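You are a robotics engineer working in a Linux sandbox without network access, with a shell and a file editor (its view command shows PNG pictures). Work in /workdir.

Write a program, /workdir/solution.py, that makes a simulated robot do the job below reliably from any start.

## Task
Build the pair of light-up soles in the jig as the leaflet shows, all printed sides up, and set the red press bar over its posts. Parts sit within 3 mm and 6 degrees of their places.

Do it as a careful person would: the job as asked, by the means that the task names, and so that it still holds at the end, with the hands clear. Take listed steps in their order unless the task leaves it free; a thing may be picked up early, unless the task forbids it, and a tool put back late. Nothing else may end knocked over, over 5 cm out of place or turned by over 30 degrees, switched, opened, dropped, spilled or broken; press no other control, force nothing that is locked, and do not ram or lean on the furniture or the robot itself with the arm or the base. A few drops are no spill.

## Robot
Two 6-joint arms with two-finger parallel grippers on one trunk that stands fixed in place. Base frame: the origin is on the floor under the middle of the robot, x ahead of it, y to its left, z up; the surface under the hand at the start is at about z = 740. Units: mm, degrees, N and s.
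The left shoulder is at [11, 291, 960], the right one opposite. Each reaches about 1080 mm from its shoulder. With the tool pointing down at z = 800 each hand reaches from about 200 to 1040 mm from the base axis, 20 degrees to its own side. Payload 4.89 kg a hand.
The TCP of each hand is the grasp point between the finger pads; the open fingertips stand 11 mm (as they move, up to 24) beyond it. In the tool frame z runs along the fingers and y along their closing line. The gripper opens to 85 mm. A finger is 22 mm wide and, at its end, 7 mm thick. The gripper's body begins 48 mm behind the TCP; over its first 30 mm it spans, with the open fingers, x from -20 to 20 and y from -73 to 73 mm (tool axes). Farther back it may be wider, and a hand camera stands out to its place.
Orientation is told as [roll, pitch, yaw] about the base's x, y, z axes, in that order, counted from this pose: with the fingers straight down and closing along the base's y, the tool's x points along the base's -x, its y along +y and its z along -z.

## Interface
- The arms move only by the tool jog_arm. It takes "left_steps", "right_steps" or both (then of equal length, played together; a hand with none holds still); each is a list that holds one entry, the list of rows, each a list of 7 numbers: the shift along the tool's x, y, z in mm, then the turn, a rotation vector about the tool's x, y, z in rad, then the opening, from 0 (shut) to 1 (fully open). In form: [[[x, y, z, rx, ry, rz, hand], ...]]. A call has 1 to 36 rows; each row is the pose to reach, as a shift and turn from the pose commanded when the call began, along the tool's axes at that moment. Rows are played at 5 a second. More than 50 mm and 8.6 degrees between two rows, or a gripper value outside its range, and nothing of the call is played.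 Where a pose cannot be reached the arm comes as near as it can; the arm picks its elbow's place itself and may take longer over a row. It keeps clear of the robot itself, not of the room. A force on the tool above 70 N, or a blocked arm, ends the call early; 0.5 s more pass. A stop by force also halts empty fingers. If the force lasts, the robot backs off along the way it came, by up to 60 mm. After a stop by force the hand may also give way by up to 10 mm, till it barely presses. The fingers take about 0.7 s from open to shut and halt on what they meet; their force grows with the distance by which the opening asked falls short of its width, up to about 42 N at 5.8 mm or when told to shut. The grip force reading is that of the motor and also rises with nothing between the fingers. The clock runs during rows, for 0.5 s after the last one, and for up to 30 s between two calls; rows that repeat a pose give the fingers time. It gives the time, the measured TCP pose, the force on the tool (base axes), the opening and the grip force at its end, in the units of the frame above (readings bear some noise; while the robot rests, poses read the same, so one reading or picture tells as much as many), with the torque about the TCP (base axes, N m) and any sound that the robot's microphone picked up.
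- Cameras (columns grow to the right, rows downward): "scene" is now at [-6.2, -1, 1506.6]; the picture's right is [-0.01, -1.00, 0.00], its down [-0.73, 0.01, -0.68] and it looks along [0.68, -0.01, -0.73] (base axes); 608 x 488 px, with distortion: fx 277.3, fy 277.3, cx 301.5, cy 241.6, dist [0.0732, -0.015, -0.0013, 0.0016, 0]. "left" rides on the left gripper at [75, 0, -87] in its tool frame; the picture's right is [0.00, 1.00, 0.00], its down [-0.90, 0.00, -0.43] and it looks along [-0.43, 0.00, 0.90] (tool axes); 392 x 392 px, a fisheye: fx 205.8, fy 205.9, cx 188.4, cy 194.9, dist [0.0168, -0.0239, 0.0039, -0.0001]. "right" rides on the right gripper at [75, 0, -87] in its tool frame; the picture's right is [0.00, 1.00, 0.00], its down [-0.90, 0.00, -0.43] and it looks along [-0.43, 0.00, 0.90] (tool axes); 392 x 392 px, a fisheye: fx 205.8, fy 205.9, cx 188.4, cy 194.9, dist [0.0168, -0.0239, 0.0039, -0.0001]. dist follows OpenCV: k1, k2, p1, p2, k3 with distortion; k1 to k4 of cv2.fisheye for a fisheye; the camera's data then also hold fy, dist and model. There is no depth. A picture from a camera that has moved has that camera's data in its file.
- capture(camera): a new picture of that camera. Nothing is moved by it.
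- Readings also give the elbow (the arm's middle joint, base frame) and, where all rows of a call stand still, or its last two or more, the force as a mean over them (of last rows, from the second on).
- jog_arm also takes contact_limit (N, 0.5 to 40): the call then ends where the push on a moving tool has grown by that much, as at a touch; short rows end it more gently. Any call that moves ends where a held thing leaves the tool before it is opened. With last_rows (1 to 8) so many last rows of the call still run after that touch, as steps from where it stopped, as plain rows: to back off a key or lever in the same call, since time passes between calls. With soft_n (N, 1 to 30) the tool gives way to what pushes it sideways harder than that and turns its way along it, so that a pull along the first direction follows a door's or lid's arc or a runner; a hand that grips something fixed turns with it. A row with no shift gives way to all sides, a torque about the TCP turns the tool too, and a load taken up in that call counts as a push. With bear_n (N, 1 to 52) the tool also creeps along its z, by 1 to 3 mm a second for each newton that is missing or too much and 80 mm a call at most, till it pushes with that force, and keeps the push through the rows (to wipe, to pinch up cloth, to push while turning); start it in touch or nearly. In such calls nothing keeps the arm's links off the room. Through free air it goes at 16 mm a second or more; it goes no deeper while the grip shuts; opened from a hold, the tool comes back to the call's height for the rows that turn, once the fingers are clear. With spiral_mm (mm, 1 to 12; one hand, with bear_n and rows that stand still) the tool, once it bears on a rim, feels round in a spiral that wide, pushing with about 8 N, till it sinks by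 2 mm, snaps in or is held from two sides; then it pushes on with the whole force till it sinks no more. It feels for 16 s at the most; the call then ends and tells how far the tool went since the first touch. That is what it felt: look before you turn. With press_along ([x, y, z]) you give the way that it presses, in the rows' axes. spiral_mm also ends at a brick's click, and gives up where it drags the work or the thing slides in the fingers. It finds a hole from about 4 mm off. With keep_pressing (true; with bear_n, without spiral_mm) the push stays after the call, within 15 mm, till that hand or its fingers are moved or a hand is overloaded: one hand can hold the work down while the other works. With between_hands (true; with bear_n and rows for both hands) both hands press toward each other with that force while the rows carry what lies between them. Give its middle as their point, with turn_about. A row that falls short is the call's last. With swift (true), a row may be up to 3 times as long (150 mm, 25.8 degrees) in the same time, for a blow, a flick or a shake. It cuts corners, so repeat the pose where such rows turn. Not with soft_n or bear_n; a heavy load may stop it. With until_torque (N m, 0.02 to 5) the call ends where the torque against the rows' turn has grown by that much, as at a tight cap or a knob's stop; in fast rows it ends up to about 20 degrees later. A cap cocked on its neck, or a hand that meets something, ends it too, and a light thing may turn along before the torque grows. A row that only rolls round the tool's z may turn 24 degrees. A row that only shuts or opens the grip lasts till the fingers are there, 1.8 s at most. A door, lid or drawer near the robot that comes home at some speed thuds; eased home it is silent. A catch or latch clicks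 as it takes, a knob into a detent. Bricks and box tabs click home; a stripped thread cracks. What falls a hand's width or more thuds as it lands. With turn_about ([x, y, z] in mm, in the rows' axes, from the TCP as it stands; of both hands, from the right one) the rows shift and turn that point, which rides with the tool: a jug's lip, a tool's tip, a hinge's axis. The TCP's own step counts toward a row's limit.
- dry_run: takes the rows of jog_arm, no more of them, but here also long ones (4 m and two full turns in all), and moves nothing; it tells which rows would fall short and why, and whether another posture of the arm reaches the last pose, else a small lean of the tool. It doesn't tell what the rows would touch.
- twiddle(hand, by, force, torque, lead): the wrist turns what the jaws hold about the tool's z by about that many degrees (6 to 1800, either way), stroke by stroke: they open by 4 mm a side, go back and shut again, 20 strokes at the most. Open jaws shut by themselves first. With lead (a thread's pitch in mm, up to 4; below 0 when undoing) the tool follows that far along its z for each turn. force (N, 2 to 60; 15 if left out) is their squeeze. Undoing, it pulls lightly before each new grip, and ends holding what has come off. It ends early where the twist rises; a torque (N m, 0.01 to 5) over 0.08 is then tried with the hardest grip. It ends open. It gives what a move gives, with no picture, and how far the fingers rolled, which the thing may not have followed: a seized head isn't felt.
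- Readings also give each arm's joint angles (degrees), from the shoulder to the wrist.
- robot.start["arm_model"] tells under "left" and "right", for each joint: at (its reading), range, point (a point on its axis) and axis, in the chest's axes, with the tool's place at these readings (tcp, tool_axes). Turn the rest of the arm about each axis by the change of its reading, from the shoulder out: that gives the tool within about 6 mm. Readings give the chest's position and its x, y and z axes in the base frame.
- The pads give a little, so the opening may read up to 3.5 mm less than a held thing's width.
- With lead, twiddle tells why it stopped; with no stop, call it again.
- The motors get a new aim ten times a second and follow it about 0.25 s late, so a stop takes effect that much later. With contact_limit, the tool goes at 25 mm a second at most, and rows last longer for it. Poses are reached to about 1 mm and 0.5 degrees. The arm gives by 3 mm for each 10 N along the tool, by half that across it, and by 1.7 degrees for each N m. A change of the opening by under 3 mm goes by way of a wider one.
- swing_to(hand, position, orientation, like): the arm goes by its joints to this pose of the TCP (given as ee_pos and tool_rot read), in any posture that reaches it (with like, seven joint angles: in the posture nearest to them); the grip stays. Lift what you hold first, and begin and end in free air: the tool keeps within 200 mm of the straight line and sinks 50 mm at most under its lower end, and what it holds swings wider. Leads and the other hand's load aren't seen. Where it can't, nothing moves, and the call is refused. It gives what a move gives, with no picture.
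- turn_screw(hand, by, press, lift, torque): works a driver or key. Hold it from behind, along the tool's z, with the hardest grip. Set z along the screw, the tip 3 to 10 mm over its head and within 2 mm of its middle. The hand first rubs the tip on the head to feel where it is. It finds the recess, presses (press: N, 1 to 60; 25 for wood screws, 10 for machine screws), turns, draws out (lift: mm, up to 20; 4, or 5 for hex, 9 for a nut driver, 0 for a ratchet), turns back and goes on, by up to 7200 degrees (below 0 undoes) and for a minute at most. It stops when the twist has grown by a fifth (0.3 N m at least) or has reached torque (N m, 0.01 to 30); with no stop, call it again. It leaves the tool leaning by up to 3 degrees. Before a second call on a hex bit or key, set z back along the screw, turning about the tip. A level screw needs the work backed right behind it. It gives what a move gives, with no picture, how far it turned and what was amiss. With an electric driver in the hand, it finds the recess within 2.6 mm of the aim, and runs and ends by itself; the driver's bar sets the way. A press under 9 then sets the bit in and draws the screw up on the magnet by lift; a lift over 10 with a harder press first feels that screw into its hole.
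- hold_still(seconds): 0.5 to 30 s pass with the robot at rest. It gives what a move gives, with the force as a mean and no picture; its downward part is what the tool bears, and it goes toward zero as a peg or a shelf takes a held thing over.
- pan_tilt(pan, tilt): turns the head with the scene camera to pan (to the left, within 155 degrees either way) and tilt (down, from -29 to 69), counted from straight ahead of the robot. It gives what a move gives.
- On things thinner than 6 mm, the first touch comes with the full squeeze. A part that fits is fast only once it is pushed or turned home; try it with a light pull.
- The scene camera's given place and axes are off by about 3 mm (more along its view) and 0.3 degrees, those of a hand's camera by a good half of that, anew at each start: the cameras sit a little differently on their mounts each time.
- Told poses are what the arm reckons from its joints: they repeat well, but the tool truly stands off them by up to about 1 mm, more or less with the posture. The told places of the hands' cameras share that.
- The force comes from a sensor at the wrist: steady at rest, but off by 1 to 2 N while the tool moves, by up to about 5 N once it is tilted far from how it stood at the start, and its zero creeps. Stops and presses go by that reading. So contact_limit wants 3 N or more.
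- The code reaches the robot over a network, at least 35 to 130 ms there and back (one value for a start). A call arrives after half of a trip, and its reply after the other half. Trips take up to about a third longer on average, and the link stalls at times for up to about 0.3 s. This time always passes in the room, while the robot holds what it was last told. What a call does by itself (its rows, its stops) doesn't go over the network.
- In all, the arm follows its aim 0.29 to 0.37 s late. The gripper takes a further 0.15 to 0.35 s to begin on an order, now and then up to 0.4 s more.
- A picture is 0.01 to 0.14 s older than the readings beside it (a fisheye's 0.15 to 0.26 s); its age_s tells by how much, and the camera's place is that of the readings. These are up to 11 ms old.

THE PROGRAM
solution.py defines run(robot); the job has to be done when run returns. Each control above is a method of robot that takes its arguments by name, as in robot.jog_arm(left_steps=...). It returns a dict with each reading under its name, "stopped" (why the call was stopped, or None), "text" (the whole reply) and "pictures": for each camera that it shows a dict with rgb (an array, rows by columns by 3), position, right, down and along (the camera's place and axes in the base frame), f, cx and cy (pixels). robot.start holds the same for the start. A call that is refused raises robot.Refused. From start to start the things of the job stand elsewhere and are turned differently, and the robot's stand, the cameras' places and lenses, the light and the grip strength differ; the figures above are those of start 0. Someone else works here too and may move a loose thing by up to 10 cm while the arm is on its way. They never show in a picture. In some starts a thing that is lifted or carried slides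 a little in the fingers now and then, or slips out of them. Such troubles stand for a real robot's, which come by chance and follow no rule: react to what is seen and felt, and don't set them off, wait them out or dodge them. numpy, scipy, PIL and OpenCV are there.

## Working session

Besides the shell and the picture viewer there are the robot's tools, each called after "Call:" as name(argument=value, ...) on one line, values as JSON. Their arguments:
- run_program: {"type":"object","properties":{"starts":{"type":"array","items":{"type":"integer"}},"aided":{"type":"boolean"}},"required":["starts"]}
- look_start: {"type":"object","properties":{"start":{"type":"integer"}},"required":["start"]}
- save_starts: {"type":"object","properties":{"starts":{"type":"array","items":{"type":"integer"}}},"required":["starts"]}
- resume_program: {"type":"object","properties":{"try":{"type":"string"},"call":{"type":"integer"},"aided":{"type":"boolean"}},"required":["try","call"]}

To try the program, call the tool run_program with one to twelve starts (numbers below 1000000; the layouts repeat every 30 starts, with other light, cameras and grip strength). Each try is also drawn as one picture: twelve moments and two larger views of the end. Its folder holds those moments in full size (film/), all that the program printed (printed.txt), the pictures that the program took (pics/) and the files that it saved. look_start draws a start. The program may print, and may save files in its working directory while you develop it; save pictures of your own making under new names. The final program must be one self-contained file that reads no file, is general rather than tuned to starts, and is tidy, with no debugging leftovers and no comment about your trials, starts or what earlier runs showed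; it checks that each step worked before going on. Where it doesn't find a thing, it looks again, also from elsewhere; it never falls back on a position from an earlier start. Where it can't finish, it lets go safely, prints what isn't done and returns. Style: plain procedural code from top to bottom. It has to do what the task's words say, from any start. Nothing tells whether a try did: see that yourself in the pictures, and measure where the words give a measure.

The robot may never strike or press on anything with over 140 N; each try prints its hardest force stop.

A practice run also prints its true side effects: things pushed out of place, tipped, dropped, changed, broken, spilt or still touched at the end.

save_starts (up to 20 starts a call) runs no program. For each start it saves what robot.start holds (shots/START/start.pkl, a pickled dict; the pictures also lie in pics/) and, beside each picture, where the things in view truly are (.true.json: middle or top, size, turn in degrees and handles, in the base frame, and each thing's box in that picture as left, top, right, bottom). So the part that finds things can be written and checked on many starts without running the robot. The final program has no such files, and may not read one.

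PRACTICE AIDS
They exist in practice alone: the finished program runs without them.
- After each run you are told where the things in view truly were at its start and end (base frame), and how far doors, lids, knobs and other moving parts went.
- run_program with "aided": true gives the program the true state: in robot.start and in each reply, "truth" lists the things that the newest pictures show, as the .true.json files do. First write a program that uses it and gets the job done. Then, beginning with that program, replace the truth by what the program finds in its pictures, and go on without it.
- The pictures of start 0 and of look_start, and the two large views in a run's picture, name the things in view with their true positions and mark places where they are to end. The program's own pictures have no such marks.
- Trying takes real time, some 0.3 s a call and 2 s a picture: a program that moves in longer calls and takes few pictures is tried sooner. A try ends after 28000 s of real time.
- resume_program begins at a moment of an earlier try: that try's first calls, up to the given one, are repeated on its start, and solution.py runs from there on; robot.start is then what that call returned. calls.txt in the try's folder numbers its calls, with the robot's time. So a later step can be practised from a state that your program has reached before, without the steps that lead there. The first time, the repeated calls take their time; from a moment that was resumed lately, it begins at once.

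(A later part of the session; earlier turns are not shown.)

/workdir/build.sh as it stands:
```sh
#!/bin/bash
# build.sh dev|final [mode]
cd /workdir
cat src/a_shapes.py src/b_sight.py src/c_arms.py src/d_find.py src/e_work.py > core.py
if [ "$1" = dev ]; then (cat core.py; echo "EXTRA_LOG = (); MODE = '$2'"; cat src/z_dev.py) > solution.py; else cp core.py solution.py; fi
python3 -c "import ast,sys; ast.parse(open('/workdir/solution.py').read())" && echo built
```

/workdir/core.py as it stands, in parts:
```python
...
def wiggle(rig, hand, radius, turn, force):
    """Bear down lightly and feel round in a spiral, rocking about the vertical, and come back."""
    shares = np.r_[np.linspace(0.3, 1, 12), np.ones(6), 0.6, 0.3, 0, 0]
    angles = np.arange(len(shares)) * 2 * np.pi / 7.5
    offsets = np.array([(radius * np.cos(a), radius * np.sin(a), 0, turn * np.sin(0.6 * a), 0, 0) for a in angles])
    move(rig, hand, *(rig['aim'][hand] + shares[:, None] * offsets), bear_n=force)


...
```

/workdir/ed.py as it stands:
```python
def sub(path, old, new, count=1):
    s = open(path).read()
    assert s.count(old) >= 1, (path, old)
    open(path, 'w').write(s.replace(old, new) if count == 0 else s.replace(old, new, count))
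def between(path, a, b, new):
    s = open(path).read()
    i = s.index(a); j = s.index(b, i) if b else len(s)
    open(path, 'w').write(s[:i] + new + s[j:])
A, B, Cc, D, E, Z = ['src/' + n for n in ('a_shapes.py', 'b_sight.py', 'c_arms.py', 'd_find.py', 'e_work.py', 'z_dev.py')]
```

```bash
cd /workdir && cat src/d_find.py; cat src/z_dev.py
```

```text
# ---------------------------------------------------------------- finding things

WORK_LOW, WORK_HIGH = np.array([330.0, -620.0]), np.array([1110.0, 800.0])
LEAST_SCORE, FAIR_SCORE = 0.3, 0.45
LEAST_QUALITY, FAIR_QUALITY, GOOD_QUALITY = 0.45, 0.55, 0.72
# How far the numbers of a pose may be off: for a thing on its usual support, and for one that may
# lie on anything.
LYING, ANYHOW = (8, 8, 0.7, 10, 0.3, 0.3), (8, 8, 10, 10, 8, 8)


def usual_base(kind):
    """How high over the table a loose part lies: the thin layers lie on rests."""
    return REST_TOP if kind in THIN else 0.0


def table_outline(view):
    """The hull of the table's top in the base frame."""
    grid = ground_grid(WORK_LOW - 100, WORK_HIGH + 100, TABLE, 5.0)
    blue = (sample(colour_layer(view, 'table'), project(view, grid)) > 0.5).astype(np.uint8)
    _, labels, stats, _ = cv2.connectedComponentsWithStats(cv2.erode(blue, np.ones((3, 3), np.uint8)))
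    if len(stats) < 2:
        return cv2.convexHull(grid[..., :2].reshape(-1, 2).astype(np.float32))
    return cv2.convexHull(grid[labels == 1 + stats[1:, cv2.CC_STAT_AREA].argmax(), :2].astype(np.float32))


def on_table(rig, point, margin=0.0):
    return cv2.pointPolygonTest(rig['table'], (float(point[0]), float(point[1])), True) >= margin


def survey(rig):
    """Take the arms out of the way and a new picture of the whole table. The jig, once a hand has
    measured it, shows how far the head camera is off."""
    for hand in SIDES:
        park(rig, hand)
    picture = rig['robot'].capture(camera='scene')['pictures']['scene']
    view = make_view(picture)
    view['camera'][:2, 3] += rig['head_shift']
    hide_leaflet(view, rig['leaflet'])
    for hand in SIDES:
        hide_hand(view, tcp(rig, hand))
    rig.update(overview=view, spots={}, set_down=[])
    return view


def find_fixtures(rig):
    """Find the jig, the leaflet and the table with the head camera. Gives the jig's rough pose."""
    for pan, tilt in ((8, 46), (-12, 42), (28, 42)):
        for hand in SIDES:
            park(rig, hand)
        rig['reading'] = rig['robot'].pan_tilt(pan=pan, tilt=tilt)
        rig['reading'] = rig['robot'].hold_still(seconds=0.5)
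        view = survey(rig)
        jig_score, jig = detect(view, 'jig', WORK_LOW, WORK_HIGH, 4.0, count=1)[0]
        if jig_score > 0.55:
            score, leaflet = detect(view, 'leaflet', jig[:2] + [100, -400], jig[:2] + [500, 400], 5.0, count=1)[0]
            rig['table'] = table_outline(view)
            rig['leaflet'] = leaflet if score > 0.55 else None
            hide_leaflet(view, rig['leaflet'])
            return jig
    return None


def calibrate(rig, hand, rough):
    """Measure the jig as this arm reckons it, and how the camera truly sits on the hand: from views
    with the wrist at three turns, and a touch that tells the height of the jig's top."""
    park(rig, other(hand))
    above = np.r_[rough[:2], TRAVEL + 25, rough[3], 0, 0]
    while not feasible(rig, hand, above):
        above = drawn_in(rig, hand, above, 10)
    views = []
    for turn in np.array([-85, 85, 0]) * SIDES[hand]:
        travel(rig, hand, above + [0, 0, 0, turn, 0, 0], opening=FULL_OPENING, rest=3)
        views.append(look(rig, hand))
    model = edge_model('jig')
    guess = detect(views[-1], 'jig', rough[:2] - 60, rough[:2] + 60, 2.5, count=1)[0][1]
    jig, quality = fit(views[-1:], model, guess, (8, 8, 3, 5, 0.3, 0.3), reaches=(8, 6, 4, 2.5))
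    if quality < LEAST_QUALITY:
        return False
    spots = [within(jig, [x, y, TRAVEL - TABLE]) for x, y in ((-40, 0), (-75, 0), (-5, 104 * SIDES[hand]))]
    spot = next((np.r_[s[:4], 0, 0] for s in spots if feasible(rig, hand, np.r_[s[:4], 0, 0])), None)
    if spot is None:
        return False
    top = TABLE + HEIGHT['jig'] + tip_reach(5)
    travel(rig, hand, lifted(spot, top + 12), opening=5, rest=2)
    touched = not touch_down(rig, hand, top - 5, force=3.0, step=2.0)
    jig[2] = tcp(rig, hand)[2] - tip_reach(5) - HEIGHT['jig']
    rise(rig, hand)
    values, quality = fit(views, model, np.r_[jig[:4], 0, 0], (8, 8, 0.02, 5, 0.1, 0.1),
                          mount_spread=(3, 3, 4, 0.4, 0.4, 0.4), reaches=(8, 6, 4, 2.5, 1.5, 1.5))
    if not touched or abs(jig[2] - TABLE) > 3 or quality < LEAST_QUALITY:
        return False
    rig['jig'][hand], rig['mount'][hand] = np.r_[values[:4], 0, 0], values[6:]
    return True


def seat_in_jig(rig, kind, side):
    """Where a part belongs, in the jig's frame. What goes into an outsole follows that outsole."""
    if kind == 'press bar':
        return np.array([POST_X, 0, CAVITY_FLOOR + OUTSOLE_FLOOR + HEIGHT['midsole'] + HEIGHT['insole'], 90, 0, 0])
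    cavity = np.array([0, SIDES[side] * CAVITY_Y, CAVITY_FLOOR, 0, 0, 0])
    if kind == 'outsole':
        return cavity
    outsole = rig['outsoles'].get(side, cavity)
    if kind in INSERTS:
        return within(outsole, [POCKETS[kind][0], POCKETS[kind][1] * SIDES[side], POCKET_FLOOR])
    return within(outsole, [0, 0, OUTSOLE_FLOOR + (HEIGHT['midsole'] if kind == 'insole' else 0)])


def seat(rig, hand, kind, side):
    """Where a part belongs, as this arm reckons it."""
    return within(rig['jig'][hand], seat_in_jig(rig, kind, side))


def is_over_jig(rig, pose):
    return bool((np.abs(relative(rig['jig']['left'], pose)[:2]) < (98, 128)).all())


def ground_under(rig, pose):
    """How high over the table a loose insert lies at a place: on an outsole's floor, on the jig, or not at all."""
    x, y = relative(rig['jig']['left'], pose)[:2]
    if cv2.pointPolygonTest(sole_outline('left', 3.0, CAVITY_Y)[0].astype(np.float32), (x, abs(y)), False) > 0:
        return CAVITY_FLOOR + OUTSOLE_FLOOR
    return HEIGHT['jig'] * is_over_jig(rig, pose)


def is_built_in(rig, kind, pose):
    """Whether a find is merely a part that is in place already."""
    return any(np.linalg.norm(seat(rig, 'left', done, side)[:2] - pose[:2]) < (22 if kind in SOLES else 12)
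               for done, side in rig['done'] if done == kind)


def loose_matches(rig, view, kind, low, high, cell):
    """Matches of a part's pattern that may be loose parts of that kind, the best first."""
    matches = detect(view, kind, low, high, cell, usual_base(kind), count=7)
    if kind == 'arch support' and rig['astray'] and view['model'] == 'fisheye':
        matches += [(score - 0.2, pose) for score, pose in detect(view, 'arch outline', low, high, cell, 15.0)
                    if score > 0.66 and is_over_jig(rig, pose)]
    return [(score, pose) for score, pose in sorted(matches, key=lambda match: -match[0])
            if score > LEAST_SCORE and on_table(rig, pose, -10) and not is_built_in(rig, kind, pose)]


def spots(rig, kind):
    """The places in the last survey that are still to be looked at for a part of this kind."""
    if kind not in rig['spots']:
        rig['spots'][kind] = [pose for _, pose in loose_matches(rig, rig['overview'], kind, WORK_LOW, WORK_HIGH, 3.0)]
    return rig['spots'][kind]


def nearer_hand(point):
    return 'left' if point[1] > 0 else 'right'


def places_to_look(rig, kind):
    """Where a loose part may lie, and as what it would show: first what is known, then what the head
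    camera shows anew, then what the hand cameras see on a tour over the table."""
    guises = (kind, 'tread') if kind == 'outsole' else (kind,)
    if spots(rig, kind):
        yield kind, spots(rig, kind).pop(0)
    survey(rig)
    for guise in guises + guises:
        for _ in range(2 if guise == kind else 3):
            if spots(rig, guise):
                yield guise, spots(rig, guise).pop(0)
    if rig['astray']:
        yield kind, rig['jig']['left']
    tour = [(*carry(rig['jig']['left'], [x, y, 0])[:2], TRAVEL) for y in (70, -70) for x in (-45, 45)]
    tour += [(x, y, TRAVEL + 150) for y in (500, 200, -100, -400) for x in (520, 820)]
    for x, y, z in tour:
        view = look_down_on(rig, nearer_hand((x, y)), (x, y), z)
        span = np.array([1.0, 0.7]) * (z - TABLE)
        for guise in guises:
            for _, pose in loose_matches(rig, view, guise, (x, y) - span, (x, y) + span, 2.0)[:3]:
                yield guise, pose


def on_sight_line(view, pose, z):
    """The pose at another height that shows at the same place in the view."""
    eye = view['camera'][:3, 3]
    return np.r_[eye + (pose[:3] - eye) * (z - eye[2]) / (pose[2] - eye[2]), pose[3:]]


def identify(rig, view, kind, near, radius=130.0):
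    """Find a loose part round a point in a hand's view. Gives its side and its pose, or None."""
    sides = list(SIDES) if kind in SOLES else ['left']
    pads = PAD_HEIGHT if kind == 'press bar' else 0.0
    turns = {'insole': (0, 180), 'tread': (0, 180), 'light module': (0, 45, 90, 135)}.get(kind, (0,))
    matches = loose_matches(rig, view, kind, near[:2] - radius, near[:2] + radius, 1.5 if kind in INSERTS else 2.5)
    matches = [match for match in matches if match[0] > FAIR_SCORE]
    matches.sort(key=lambda match: np.linalg.norm(match[1][:2] - near[:2]) / 600 - match[0]
                 - 0.5 * (rig['astray'] and is_over_jig(rig, match[1])))
    for _, guess in matches[:3]:
        best = FAIR_QUALITY, None, None
        ground = TABLE - pads * is_overturned(view, kind, guess)
        usual = ground_under(rig, on_sight_line(view, guess, TABLE + 15)) if kind in INSERTS else usual_base(kind)
        for spread, bases in ((LYING, {usual, 0.0}), (ANYHOW, (5.0, 15.0, 28.0))):
            for base, side, turn in itertools.product(bases, sides, turns):
                start = on_sight_line(view, guess, ground + base) + [0, 0, 0, turn, 0, 0]
                model = edge_model(kind, side, where='jig' if base > 10 else 'table')
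                pose, quality = fit([view], model, start, spread)
                lowest = carry(pose, at_height(footprint(kind)[0], 0))[:, 2].min()
                if quality > best[0] and -3 - pads < lowest - TABLE < 40 and np.abs(pose[4:]).max() < 35:
                    best = quality, side, pose
            # An insert is too small to show a slight tilt; on the table it counts as level if that fits at all.
            if best[0] > (FAIR_QUALITY if kind in INSERTS and not usual else GOOD_QUALITY):
                break
            best = best[0] + (0.08 if best[1] else 0), *best[1:]
        if best[1] is not None and (kind != 'tread' or is_overturned(view, kind, best[2])):
            return best[1:]
    return None


def find_blotch(rig, view, kind, near):
    """The patch of a part's colour round a point, whatever way the part lies. Gives the pose of its
    middle, x along its length, and its breadth; or None."""
    outline = footprint(kind)[0].astype(np.float32)
    radius = outline.max() + 70
    grid = ground_grid(near[:2] - radius, near[:2] + radius, TABLE + 20, 1.0)
    shown = (sample(colour_layer(view, COLOUR[kind]), project(view, grid)) > 0.5).astype(np.uint8)
    for operation, size in ((cv2.MORPH_CLOSE, 7), (cv2.MORPH_OPEN, 5)):
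        shown = cv2.morphologyEx(shown, operation, np.ones((size, size), np.uint8))
    blotches = []
    count, labels = cv2.connectedComponents(shown)
    for label in range(1, count):
        middle, size, angle = cv2.minAreaRect(np.argwhere(labels == label).astype(np.float32))
        pose = np.r_[grid[0, 0, :2] + middle, TABLE + 20, angle + 90 * (size[1] > size[0]), 0, 0]
        if not 0.25 < size[0] * size[1] / cv2.contourArea(outline) < 2.2 or not on_table(rig, pose):
            continue
        # Outside the white outsoles, shadows are as black as an arch support, so its pattern has to match too.
        shaped = kind != 'arch support' or ground_under(rig, pose) > HEIGHT['jig'] or any(
            score > 0.55 for score, _ in loose_matches(rig, view, kind, pose[:2] - 12, pose[:2] + 12, 1.5))
        if shaped and not is_built_in(rig, kind, pose):
            blotches.append(dict(pose=pose, breadth=min(size) + 1.0))
    return min(blotches, key=lambda blotch: np.linalg.norm(blotch['pose'][:2] - near[:2]), default=None)


# ======================= development logging =======================
import pickle as _pk, time as _time
np.set_printoptions(precision=2, suppress=True, linewidth=220)
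_D = dict(rig=None, n=0, fits=[])
import builtins as _b
_log = open('log.txt', 'w')
def print(*a):
    _b.print(*a, file=_log, flush=True)
    if str(a[0]).startswith(('Not done', 'END', 'A move')): _b.print(*a)
def _t(): return f"[{_D['rig']['reading']['t']:.0f}s c{_D.get('calls',0)}]" if _D['rig'] else ''
def _f(v):
    if isinstance(v, np.ndarray): return '(' + ' '.join(f'{x:.2f}'.rstrip('0').rstrip('.') for x in v.ravel()[:12]) + ')'
    if isinstance(v, dict): return '' if ('image' in v or 'robot' in v) else '{' + ' '.join(f'{k}={_f(x)}' for k, x in v.items()) + '}'
    if isinstance(v, (tuple, list)): return '[' + ' '.join(_f(x) for x in v) + ']'
    if isinstance(v, float): return f'{v:.2f}'
    return '' if callable(v) else str(v)
def _notes(r): return [l[:200] for l in r['text'].split('\n') if l and not l.startswith(('left_', 'right_', 'left joints', 'right joints', 'chest', 'head pan', 't:', 'stopped in'))]
def _wrap(name, pre=False, extra=None):
    f = globals()[name]
    def g(*a, **k):
        if a and isinstance(a[0], dict) and 'robot' in a[0]: _D['rig'] = a[0]
        if pre and name == 'inspect': _pk.dump(({x: y for x, y in a[0].items() if x not in ('robot', 'reading')}, a[1:], _D['n']), open(f"rig{_D['calls']}.pkl", 'wb'))
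        if pre: print(_t(), '>', name, _f(a), _f(k))
        r = f(*a, **k)
        print(_t(), ' ', name, '' if pre else _f([x for x in a if isinstance(x, str)]), '->', _f(r), extra(a, r) if extra else '')
        if name in ('identify', 'is_seated', 'survey') and 'truth' in _D:
            ks = [x.replace('tread', 'outsole') for x in a if isinstance(x, str) and x not in SIDES]
            T = _D['truth']; T = T['things'] if isinstance(T, dict) else T
            print('        truth', [(t['name'][:9], t['centre'], t['yaw'] + 90, t['tilt']) for t in T if (ks and ks[0] in t['name']) or (not ks and t['tilt'] > 2 and t['name'] != 'leaflet')])
        return r
    globals()[name] = g
_fit = fit
def fit(views, model, guess, spread, *a, **k):
    r = _fit(views, model, guess, spread, *a, **k)
    print('        fit', [v.get('n') for v in views], _f(r[0]), f'q={r[1]:.2f}')
    _D['fits'].append(([(v.get('n'), v['camera']) for v in views], model, np.array(guess), spread, k, r))
    return r
_mv = make_view
def make_view(picture, *a, **k):
    v = _mv(picture, *a, **k); _D['n'] += 1; v['n'] = _D['n']
    _pk.dump((picture, [np.copy(x) if isinstance(x, np.ndarray) else x for x in a], k), open(f"view{_D['n']}.pkl", 'wb'))
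    return v
_move = move
def move(rig, hand, *poses, **k):
    _D['rig'] = rig
    ok = _move(rig, hand, *poses, **k); r = rig['reading']
    if not ok or 'contact_limit' in k or 'bear_n' in k or (not poses):
        print('      move', hand, 'spiral' if 'spiral_mm' in k else 'bear' if 'bear_n' in k else 'touch' if 'contact_limit' in k else '', 'ok' if ok else 'STOP', _f(tcp(rig, hand)), 'want', _f(poses[-1]) if poses else '', 'F', r[hand + '_contact_force'], 'T', r[hand + '_wrist_torque'], 'gap', gap(rig, hand),
              (r['stopped'] or '')[:90] if 'as much as was asked' not in (r['stopped'] or '') else '', _notes(r) or '')
    elif _notes(r): print('      NOTE', _notes(r))
    return ok
for _n in ('inspect', 'set_down', 'insert', 'turn_over', 'salvage', 'nudge'): _wrap(_n, pre=True)
for _n in ('identify', 'find_blotch', 'grasp', 'measure_held', 'press_home', 'is_seated', 'find_fixtures', 'survey') + EXTRA_LOG: 
    if _n in globals(): _wrap(_n)
_wrap('calibrate', extra=lambda a, r: _f(a[0]['jig'].get(a[1])) + _f(a[0]['mount'][a[1]]) + _f(a[0]['leaflet']))
class _Counter:
    def __init__(s, r): s.r = r; s.start = r.start; s.Refused = r.Refused
    def __getattr__(s, n):
        f = getattr(s.r, n)
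        def g(**k):
            _D['calls'] = _D.get('calls', 0) + 1
            if n == 'jog_arm' and _D.get('drop'):
                key = _D['drop'][0] + '_steps'
                if key in k and len(k[key][0]) > 6:
                    rows = k[key][0]; cut = _rng.integers(max(1, len(rows) - 10) if 'late' in MODE else 1, len(rows) - (4 if 'late' in MODE else 2))
                    for row in rows[cut:]: row[6] = min(1.0, (_D['drop'][1] + 9) / 85)
                    print('      DROP at row', cut, 'of', len(rows)); _D['drop'] = None
            r = f(**k)
            if 'left the tool' in r.get('text', ''): print('      left the tool', r['left_ee_pos'], r['right_ee_pos'], r['left_finger_gap'], r['right_finger_gap'])
            if n == 'capture' and 'truth' in r:
                _D['truth'] = r['truth']; T = r['truth']; T = T['things'] if isinstance(T, dict) else T
                J = _D['rig']['jig'].get('left') if _D['rig'] else None
                for t in T if J is not None else []:
                    d = np.array(t['centre'][:2]) - J[:2]
                    if abs(d[0]) < 100 and abs(d[1]) < 130: _D.setdefault('latest', {})[t['name'], bool(d[1] > 0) or 'bar' in t['name']] = (t['centre'], t['yaw'] + 90, t['tilt'])
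            return r
        return g
_run = run
def run(robot):
    try: _run(_Counter(robot))
    finally:
        _pk.dump(_D['fits'], open('fits.pkl', 'wb'))
        print('LATEST', _D.get('latest'))
        print('END', _t(), len(_D['rig']['done']), 'done; views', _D['n'], 'cpu', round(_time.process_time()))
if 'drop' in MODE:
    _ins, _step, _dropped = insert, do_step, []
    def insert(rig, kind, side, hand, held, width):
        global _rng
        if not _dropped: _rng = np.random.default_rng(int(abs(rig['jig']['left'][0] * 1e4)) % 100000 + len(MODE))
        if _dropped.count(kind) < 1 and ((kind in INSERTS) != ('big' in MODE) or 'all' in MODE): _D['drop'] = hand, width; _dropped.append(kind)
        r = _ins(rig, kind, side, hand, held, width); _D['drop'] = None
        return r
    def do_step(rig, kind):
        if 'late' in MODE and 'all' not in MODE and 'big' not in MODE and kind == 'midsole': return False
        ok = _step(rig, kind)
        if not ok: print('Not done (dev)', kind, _t())
        return ok
if MODE.startswith('resume'):
    def _run(robot):
        _, folder, call, *more = MODE.split(':')
        rig, (kind, rough), _ = _pk.load(open(f'/workdir/runs/{folder}/rig{call}.pkl', 'rb'))
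        rig.update(robot=robot, reading=robot.hold_still(seconds=0.5), tried=[], failed_grasps=[], balked=[], astray=True); _D['rig'] = rig
        kind = kind.replace('tread', 'outsole')
        if more: print('SETTLE', settle(rig, more[0], kind, more[1]))
        spots(rig, kind).insert(0, rough)
        _search = search
        def search2(rig, kind): rig['astray'] = True; return _search(rig, kind)
        globals()['search'] = search2
        print('Not done (dev)' if not do_step(rig, kind) else 'END ok', kind)
```

```bash
cd /workdir && diff -r src_bak020 src | head -200
```

```text
diff -r src_bak020/d_find.py src/d_find.py
135c135
<     if kind == 'arch support' and rig['fallen'] and view['model'] == 'fisheye':
---
>     if kind == 'arch support' and rig['astray'] and view['model'] == 'fisheye':
164c164
<     if rig['fallen']:
---
>     if rig['astray']:
184a185
>     pads = PAD_HEIGHT if kind == 'press bar' else 0.0
189c190
<                  - 0.5 * (rig['fallen'] and is_over_jig(rig, match[1])))
---
>                  - 0.5 * (rig['astray'] and is_over_jig(rig, match[1])))
192c193
<         ground = TABLE - (PAD_HEIGHT if kind == 'press bar' and is_overturned(view, kind, guess) else 0.0)
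---
>         ground = TABLE - pads * is_overturned(view, kind, guess)
200c201
<                 if quality > best[0] and -3 < lowest - ground < 40 and np.abs(pose[4:]).max() < 35:
---
>                 if quality > best[0] and -3 - pads < lowest - TABLE < 40 and np.abs(pose[4:]).max() < 35:
202c203,204
<             if best[0] > GOOD_QUALITY:
---
>             # An insert is too small to show a slight tilt; on the table it counts as level if that fits at all.
>             if best[0] > (FAIR_QUALITY if kind in INSERTS and not usual else GOOD_QUALITY):
diff -r src_bak020/e_work.py src/e_work.py
15d14
< NUDGE = 12.0  # how far a part that is hemmed in is pushed
120a120,121
>     # The tilt of an arch support can't be seen in the fingers, so it goes to its seat only from the flat table.
>     level = kind != 'arch support' or (pose[2] < TABLE + 5 and np.abs(pose[4:]).max() < 4)
132c133
<         direct = seatable and not lean and (overturned or seating_pose(
---
>         direct = seatable and level and not lean and (overturned or seating_pose(
189c190
<             rig['fallen'] = True
---
>             rig['astray'] = True
296c297
<     it lies. What stays up is rubbed in. True once it is down all over."""
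---
>     it lies. What stays up is rubbed in, harder each time. True once it is down all over."""
300c301
<     for along in stations * 3:
---
>     for force, along in itertools.product((5.0, 10.0, 16.0), stations):
308,309c309,310
<             move(rig, hand, lifted(end, rig['aim'][hand][2]), step=1.5, rest=2, bear_n=4.0)
<             wiggle(rig, hand, 2.0, 0.0, 5.0)
---
>             move(rig, hand, lifted(end, rig['aim'][hand][2]), step=1.5, rest=2, bear_n=0.8 * force)
>             wiggle(rig, hand, 2.0, 0.0, force)
398,399c399,401
<     """Push a part that is hemmed in a little way into the open, with the back of a finger that passes
<     low beside it or just over an outsole's rim. Gives the part's new place, or None."""
---
>     """Push a part that is hemmed in a little way into the open, a long one at an end, with the back of a
>     finger that passes low beside it or just over the jig or an outsole's rim. Gives the part's new place,
>     or None."""
400a403,405
>     stations, push = ((0,), 12.0) if kind in INSERTS else ((-55, 48), 25.0)
>     levels = [level for level in (ground + 2, HEIGHT['jig'] + 1, RIM_TOP + 0.8)
>               if ground < level < pose[2] - TABLE + HEIGHT[kind] - 1]
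404,408c409,415
<         for yaw, level in itertools.product(range(0, 360, 20), (ground + 3, RIM_TOP + 0.8)):
<             line = unwound(rig, hand, np.r_[pose[:2], rig['jig'][hand][2] + level + tip_reach(2), yaw, 0, 0])
<             behind = carry(relative(line, pose), at_height(footprint(kind)[0], 0))[:, 1].min() - 8.5
<             start, end, place = (np.r_[carry(line, [0, y, 0]), line[3:]] for y in (behind - 7, behind + NUDGE, NUDGE))
<             before, after = (np.linalg.norm(walls[:, :2] - at[:2], axis=1).min() for at in (pose, place))
---
>         for along, yaw, level in itertools.product(stations, range(0, 360, 10), levels):
>             spot = carry(pose, [along, 0, 0])
>             line = unwound(rig, hand, np.r_[spot[:2], rig['jig'][hand][2] + level + tip_reach(2), yaw, 0, 0])
>             x, y, _ = carry(relative(line, pose), at_height(footprint(kind)[0], 0)).T
>             behind = y[np.abs(x) < 11].min() - 8.5
>             start, end, place = (np.r_[carry(line, [0, y, 0]), line[3:]] for y in (behind - 7, behind + push, push))
>             before, after = (np.linalg.norm(walls[:, :2] - at[:2], axis=1).min() for at in (spot, place))
412c419
<                 ways.append((cost, hand, start, end, place))
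---
>                 ways.append((cost, hand, start, end, np.r_[pose[:2] + place[:2] - spot[:2], TABLE, pose[3:]]))
423c430
<     return lifted(place, TABLE)
---
>     return place
514c521
<         return (plan['cost'] if plan else 100.0) + 100 * rig['balked'].count(side)
---
>         return plan['cost'] if plan else 100.0
519c526
<     return min(sides, key=lambda side: cost(side, pose) + sum(
---
>     return min(sides, key=lambda side: 100 * rig['balked'].count(side) + cost(side, pose) + sum(
525c532,533
<     that lies in no known way or defies the grasps, it gives just the place and the breadth."""
---
>     that lies in no known way or defies the grasps, it gives just the place and the breadth; of a
>     sole that is hemmed in, just the place."""
533c541
<         blotch = find_blotch(rig, view, kind, rough) if rig['fallen'] and not found and kind not in SOLES else None
---
>         blotch = find_blotch(rig, view, kind, rough) if rig['astray'] and not found and kind not in SOLES else None
555a564,565
>         elif not plan:
>             return dict(pose=pose)
557c567
<             return plan and dict(plan, kind=kind, side=side, pose=pose, view=view, overturned=overturned)
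---
>             return dict(plan, kind=kind, side=side, pose=pose, view=view, overturned=overturned)
569a580,589
> def settle(rig, hand, kind, side, *views):
>     """Note a part as done if it lies in its seat. If it doesn't, it may lie anywhere on the jig."""
>     seated = is_seated(rig, hand, kind, side, *views)
>     if seated:
>         rig['done'].append((kind, side))
>     else:
>         rig['astray'] = True
>     return seated
> 
> 
574a595,596
>     if 'hand' not in find:
>         return nudge(rig, kind, find['pose'])
579c601,602
<     if find['direct'] and find['overturned'] and is_holding(rig, hand, width):
---
>     balked = False
>     if find['direct'] and find['overturned']:
584,587c607,610
<         if not is_seated(rig, hand, kind, side, *([] if kind in THIN or kind in INSERTS else [look(rig, hand)])):
<             return seat(rig, hand, kind, side)
<         rig['done'].append((kind, side))
<         return None
---
>         if settle(rig, hand, kind, side, *([] if kind in THIN or kind in INSERTS else [look(rig, hand)])):
>             return None
>         rig['balked'].append(side)
>         return seat(rig, hand, kind, side)
589a613
>         balked = True
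591c615,618
<     if place is not None:
---
>     if place is None:
>         let_go(rig, hand, width + 4)
>     # A part that has slipped out may have fallen into its seat, and a seat that balks may be filled.
>     if (place is None or balked) and side in open_sides(rig, kind) and settle(rig, hand, kind, side):
593,599c620
<     # The part has slipped out, perhaps over the jig or even into its seat.
<     rig['fallen'] = True
<     let_go(rig, hand, width + 4)
<     if side in open_sides(rig, kind) and is_seated(rig, hand, kind, side):
<         rig['done'].append((kind, side))
<         return None
<     return rig['jig'][hand]
---
>     return rig['jig'][hand] if place is None else place
603,604c624,625
<     """Bring every part of one kind into its seat."""
<     rig.update(tried=[], failed_grasps=[], balked=[], fallen=False)
---
>     """Bring every part of one kind into its seat. True if they are all there."""
>     rig.update(tried=[], failed_grasps=[], balked=[], astray=False)
613c634
<     return not open_sides(rig, kind)
---
>     return all(settle(rig, nearer_hand(rig['jig']['left']), kind, side) for side in open_sides(rig, kind))
diff -r src_bak020/z_dev.py src/z_dev.py
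99a100,111
> if MODE.startswith('resume'):
>     def _run(robot):
>         _, folder, call, *more = MODE.split(':')
>         rig, (kind, rough), _ = _pk.load(open(f'/workdir/runs/{folder}/rig{call}.pkl', 'rb'))
>         rig.update(robot=robot, reading=robot.hold_still(seconds=0.5), tried=[], failed_grasps=[], balked=[], astray=True); _D['rig'] = rig
>         kind = kind.replace('tread', 'outsole')
>         if more: print('SETTLE', settle(rig, more[0], kind, more[1]))
>         spots(rig, kind).insert(0, rough)
>         _search = search
>         def search2(rig, kind): rig['astray'] = True; return _search(rig, kind)
>         globals()['search'] = search2
>         print('Not done (dev)' if not do_step(rig, kind) else 'END ok', kind)
```

```bash
cd /workdir && cat src/c_arms.py
```

```text
# ---------------------------------------------------------------- arms

TOOL = np.diag([-1.0, 1.0, -1.0, 1.0])  # the tool's axes in the hand's frame
FULL_OPENING = 85.0
TRAVEL = TABLE + 105.0  # the TCP's height at which fingers and load clear the posts
PARKED = {'left': np.array([430.0, 560, 1020, 0, 0, 0]), 'right': np.array([430.0, -560, 1020, 0, 0, 0])}
HAND_OVER = np.array([470.0, 40.0, 1000.0])  # where the left hand offers a part to the right one
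CAMERA_OFFSET = 75.0
# The arm: TCP to wrist along the tool, the wrist's step forward and sideways, the wrist's turn.
TOOL_LENGTH, WRIST_STEP, WRIST_SIDE, WRIST_TURN = 242.0, 100.0, 134.0, 171.0
# Shoulder to wrist: as far as fine work goes, and as far as the arm is ever stretched.
EASY_STRETCH, FULL_STRETCH = 803.0, 812.0


def hand_balls(opening=FULL_OPENING, load=0.0):
    """Balls (x, y, z, radius in the hand's frame) round the gripper's body, the camera, the wrist,
    the fingers, and a load that reaches so far along x."""
    balls = [(0, 0, 90, 46), (-CAMERA_OFFSET, 0, 90, 32), (0, 0, 170, 50), (0, 0, 245, 62)]
    for s in (1, -1):
        balls += [(0, s * (opening / 2 + 2), 4 - tip_reach(opening), 14), (0, s * (opening / 4 + 32), 45, 26),
                  (s * load, 0, -25, 20 if load else 0)]
    return np.array(balls, float)


OPEN_HAND = hand_balls()


def lifted(pose, z):
    """The pose at another height."""
    return np.r_[pose[:2], z, pose[3:]]


def tcp(rig, hand):
    """The hand's measured pose, its yaw counted on past half a turn like that of the aim."""
    roll, pitch, yaw = rig['reading'][hand + '_tool_rot']
    near = rig['aim'][hand][3] if hand in rig['aim'] else 0.0
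    return np.array([*rig['reading'][hand + '_ee_pos'], near + wrap(yaw - near), pitch, roll])


def gap(rig, hand):
    return rig['reading'][hand + '_finger_gap']


def posture(rig, hand, pose):
    """How far the arm is stretched at the pose, and the angle of its last joint."""
    axes = frame(*pose)[:3, :3]
    wrist = pose[:3] + TOOL_LENGTH * axes[:, 2] - rig['shoulders'][hand]
    heading = np.arctan2(wrist[1], wrist[0]) + SIDES[hand] * np.arcsin(
        min(1.0, WRIST_SIDE / np.hypot(wrist[0], wrist[1])))
    step = np.cross([-np.sin(heading), np.cos(heading), 0], axes[:, 2])
    step /= np.linalg.norm(step)
    wrist -= WRIST_STEP * step
    turn = np.degrees(np.arctan2(np.cross(step, axes[:, 0]) @ axes[:, 2], step @ axes[:, 0]))
    turn += 360 * np.round((pose[3] - np.degrees(heading) - turn) / 360)
    return np.hypot(wrist[:2] @ [np.cos(heading), np.sin(heading)], wrist[2]), turn


def unwound(rig, hand, pose):
    """The pose with its yaw counted so that the last joint is within half a turn."""
    return pose - [0, 0, 0, 360 * np.round(posture(rig, hand, pose)[1] / 360), 0, 0]


def leaflet_room(rig, pose, balls):
    """The distance of the hand from the leaflet."""
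    if rig['leaflet'] is None:
        return np.inf
    x, y, z = carry(relative(rig['leaflet'], pose), balls[:, :3]).T
    in_front = (z * LEAFLET_SLOPE - x) / np.hypot(1, LEAFLET_SLOPE)
    return (np.max([in_front, np.abs(y) - LEAFLET_HALF, z - LEAFLET_TOP], axis=0) - balls[:, 3]).min()


def feasible(rig, hand, pose, balls=OPEN_HAND, stretch=EASY_STRETCH, room=10.0):
    """Whether the arm reaches the pose, also from above, with the hand clear of the leaflet."""
    for point in (pose, lifted(pose, max(pose[2], TRAVEL))):
        length, turn = posture(rig, hand, point)
        if length > stretch or abs(wrap(turn)) > WRIST_TURN or leaflet_room(rig, point, balls) < room:
            return False
    return True


def drawn_in(rig, hand, pose, distance):
    """The pose shifted toward the robot."""
    inward = rig['shoulders'][hand][:2] - pose[:2]
    return pose + np.r_[distance * inward / np.linalg.norm(inward), 0, 0, 0, 0]


def move(rig, hand, *poses, opening=None, step=45.0, rest=0, **options):
    """Go through the poses on straight lines, then stay for `rest` rows. False if the arm stopped
    or fell short on the way."""
    if opening is not None:
        rig['opening'][hand] = float(np.clip(opening, 0, FULL_OPENING))
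    path, last = [], rig['aim'][hand]
    for pose in poses:
        rows = max(np.linalg.norm((pose - last)[:3]) / step, np.linalg.norm((pose - last)[3:]) / 8.0)
        path += list(np.linspace(last, pose, int(np.ceil(rows)) + 1)[1:])
        last = pose
    path += [last] * max(rest, 0 if path else 1)
    while path:
        turns = np.cumsum(np.linalg.norm(np.diff([rig['aim'][hand], *path], axis=0)[:, 3:], axis=1))
        count = min(36, int((turns < 170).sum()))
        from_tool = np.linalg.inv(frame(*rig['aim'][hand]) @ TOOL)
        rows = []
        for pose in path[:count]:
            change = from_tool @ frame(*pose) @ TOOL
            rows.append([*change[:3, 3].tolist(), *Rotation.from_matrix(change[:3, :3]).as_rotvec().tolist(),
                         rig['opening'][hand] / FULL_OPENING])
        try:
            reading = rig['reading'] = rig['robot'].jog_arm(**{hand + '_steps': [rows]}, **options)
        except rig['robot'].Refused as refusal:
            print('A move was refused:', refusal)
            return False
        rig['aim'][hand], path = path[count - 1], path[count:]
        halted = bool(reading['stopped']) or 'out of reach' in reading['text']
        if 'left the tool' in reading['text']:  # let the fingers show whether they are empty
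            rig['reading'] = rig['robot'].hold_still(seconds=0.5)
        if halted or 'bear_n' in options:
            rig['aim'][hand] = tcp(rig, hand)
            rig['adrift'] = set(SIDES)
        if halted:
            return False
    return True


def rise(rig, hand):
    """Go up to the travelling height. Rows count from the commanded pose, which a stop leaves only
    roughly known, so after a stop it is set anew."""
    if rig['aim'][hand][2] < TRAVEL - 1:
        move(rig, hand, lifted(rig['aim'][hand], TRAVEL))
    if hand in rig['adrift']:
        here = tcp(rig, hand)
        try:
            rig['reading'] = rig['robot'].swing_to(
                hand=hand, position=here[:3].tolist(), orientation=[here[5], here[4], wrap(here[3])],
                like=rig['reading'][hand + '_joint angles'])
            rig['aim'][hand] = here
        except rig['robot'].Refused:
            pass
        rig['adrift'].discard(hand)


def travel(rig, hand, goal, load=0.0, **options):
    """Go up to the travelling height, over to the goal round the leaflet, and down to it."""
    if hand in rig['adrift']:
        rise(rig, hand)
    goal = unwound(rig, hand, goal)
    start, end = (lifted(pose, max(pose[2], TRAVEL)) for pose in (rig['aim'][hand], goal))
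    balls = hand_balls(options.get('opening', gap(rig, hand)), load)
    for back_start, back_end in sorted(itertools.product((0, 60, 130, 220), repeat=2), key=sum):
        route = [start, drawn_in(rig, hand, start, back_start), drawn_in(rig, hand, end, back_end), end]
        if all(posture(rig, hand, pose)[0] <= FULL_STRETCH + 1 and leaflet_room(rig, pose, balls) >= 5
               for pose in np.linspace(route[1], route[2], 12)):
            break
    return move(rig, hand, *route, goal, **options)


def park(rig, hand):
    if np.linalg.norm(rig['aim'][hand][:3] - PARKED[hand][:3]) > 20:
        rise(rig, hand)
        travel(rig, hand, PARKED[hand], opening=FULL_OPENING)


def other(side):
    return 'right' if side == 'left' else 'left'


def touch_down(rig, hand, z, force=4.0, step=4.0):
    """Go straight down to the height, or until the hand meets something. True if it met nothing."""
    goal = lifted(rig['aim'][hand], z)
    free = move(rig, hand, goal, step=step, contact_limit=force)
    if not free:
        rig['aim'][hand] = lifted(goal, tcp(rig, hand)[2])
    return free


def set_opening(rig, hand, opening):
    move(rig, hand, opening=opening, rest=5)


def look(rig, hand):
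    """A view from the hand's camera."""
    picture = rig['robot'].capture(camera=hand)['pictures'][hand]
    return hide_leaflet(make_view(picture, rig['mount'][hand], tcp(rig, hand), gap(rig, hand)), rig['leaflet'])


def look_down_on(rig, hand, point, z=TRAVEL):
    """A view from straight above a point, or from as near to that as the hand can get."""
    park(rig, other(hand))
    outward = np.subtract(point[:2], rig['shoulders'][hand][:2])
    yaw = 0.5 * np.degrees(np.arctan2(outward[1], outward[0]))
    ideal = within([point[0], point[1], z, yaw], [CAMERA_OFFSET, 0, 0])
    for distance in range(0, 400, 10):
        pose = drawn_in(rig, hand, ideal, distance)
        if feasible(rig, hand, pose, room=20.0):
            break
    travel(rig, hand, pose, opening=FULL_OPENING, rest=3)
    return look(rig, hand)
```

```bash
cd /workdir && cp -r src src_bak022 && python3 - <<'EOF'
from ed import *
sub(E, "it lies. What stays up is rubbed in, harder each time. True once it is down all over.", "it lies. What stays up is rubbed in. True once it is down all over.")
sub(E, "for force, along in itertools.product((5.0, 10.0, 16.0), stations):", "for along in stations * 3:")
sub(E, "bear_n=0.8 * force)\n            wiggle(rig, hand, 2.0, 0.0, force)", "bear_n=4.0)\n            wiggle(rig, hand, 2.0, 0.0, 5.0)")
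EOF
./build.sh dev resume:020_start127:369; ls runs/020_start127/rig*.pkl | tail -8; cat judge.py ev.sh
```

```text
built
runs/020_start127/rig458.pkl
runs/020_start127/rig466.pkl
runs/020_start127/rig476.pkl
runs/020_start127/rig484.pkl
runs/020_start127/rig494.pkl
runs/020_start127/rig65.pkl
runs/020_start127/rig84.pkl
runs/020_start127/rig96.pkl
"""judge.py RUN : last known truth of the parts over the jig (aided logs); prints what is off"""
import re, glob, sys, ast, numpy as np
P = {'light module': (-53.7, 758), 'arch support': (-10.9, 758), 'toe cushion': (39.9, 758), 'outsole': (0, 757), 'midsole': (0, 760), 'insole': (0, 766)}
for d in sorted(glob.glob(f'runs/{sys.argv[1]}_*'), key=lambda p: int(p.split('start')[1])):
    l = [l for l in open(d + '/log.txt') if l.startswith('LATEST')]
    T = ast.literal_eval(l[0][7:]) or {}
    soles = {s: v[0] for (n, s), v in T.items() if 'outsole' in n}; out = []; worst = np.zeros(4); n = 0
    for (name, s), (c, yaw, tilt) in T.items():
        k = next((k for k in P if k in name), None)
        if k is None or s not in soles: continue
        period = {'light module': 180, 'arch support': 180, 'toe cushion': 1e-3}.get(k, 360)
        e = np.array([np.linalg.norm(np.array(c[:2]) - soles[s][:2] - [P[k][0], 0]), abs(c[2] - P[k][1]), abs((yaw + period / 2) % period - period / 2), min(tilt, 180 - tilt) if k in ('arch support', 'toe cushion') else tilt])
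        n += 1; worst = np.maximum(worst, e)
        if (e > (2.6, 1.5, 4, 3)).any(): out.append((name, c, yaw, tilt))
    print(d[5:], n, 'parts; worst', worst.round(1), out)
#!/bin/bash
# ev.sh RUN : unusual events
for d in $(ls -d /workdir/runs/$1*| sort -V); do echo "== $(basename $d)"; awk '{ if (match($0, /^\[[0-9]+s c[0-9]+\]/)) t=substr($0,1,RLENGTH) }
 /left the tool/ {print t, "SLIP", $2, $4,$5,$6; next}
 /NOTE|out of reach/ {print t, substr($0,1,170); next}
 /move .* STOP/ && !/touch STOP/ {print t, substr($0,7,190); next}
 /identify .*None|grasp .*None|measure_held .*None|insert .*False|is_seated .*False|calibrate.*False|> set_down|> turn_over|survey/ {if (!/\[[0-9]s c/) print substr($0,1,90); next}
 /spiral/ {print t, "spiral"}' $d/log.txt; done
```

Call:
resume_program(try="020_start127", call=369, aided=true)

```text
start 127: the program ran to its end; ended at 671 s after 27 calls; force stops 0; side effects: none; picture: runs/023_start127/film.png
truly, at the start (base frame, mm): left outsole middle [613.0, -114.0, 749.0], turned -110.0 degrees; light module middle [925.0, 420.0, 746.0], turned 139.0 degrees; arch support middle [811.0, -36.0, 746.0], turned -49.0 degrees; toe cushion middle [870.0, -179.0, 746.0], turned -83.0 degrees; left midsole middle [680.0, 441.0, 759.0], turned -68.0 degrees; left insole middle [572.0, -337.0, 758.0], turned -84.0 degrees; right outsole middle [745.0, 274.0, 749.0], turned -93.0 degrees; light module middle [784.0, 116.0, 746.0], turned 28.0 degrees; arch support middle [834.0, -94.0, 746.0], turned -13.0 degrees; toe cushion middle [849.0, 132.0, 746.0], turned 11.0 degrees; right midsole middle [560.0, -244.0, 759.0], turned -81.0 degrees; right insole middle [643.0, 526.0, 758.0], turned -65.0 degrees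; press bar middle [690.0, -438.0, 752.0], turned 178.0 degrees; wooden rest middle [563.0, -291.0, 748.0], turned -83.0 degrees; wooden rest middle [659.0, 482.0, 748.0], turned -66.0 degrees
truly, at the end (base frame, mm): left outsole middle [665.0, 152.0, 757.0], turned -90.0 degrees; left insole middle [665.0, 152.0, 766.0], turned -90.0 degrees; right outsole middle [666.0, 47.0, 757.0], turned -90.0 degrees; right insole middle [665.0, 48.0, 766.0], turned -90.0 degrees; press bar middle [620.0, 100.0, 780.0], turned -90.0 degrees; leaflet middle [1008.0, 122.0, 873.0], turned -92.0 degrees; wooden rest middle [659.0, 482.0, 748.0], turned -66.0 degrees
END ok press bar
END [671s c27] 13 done; views 8 cpu 3
```

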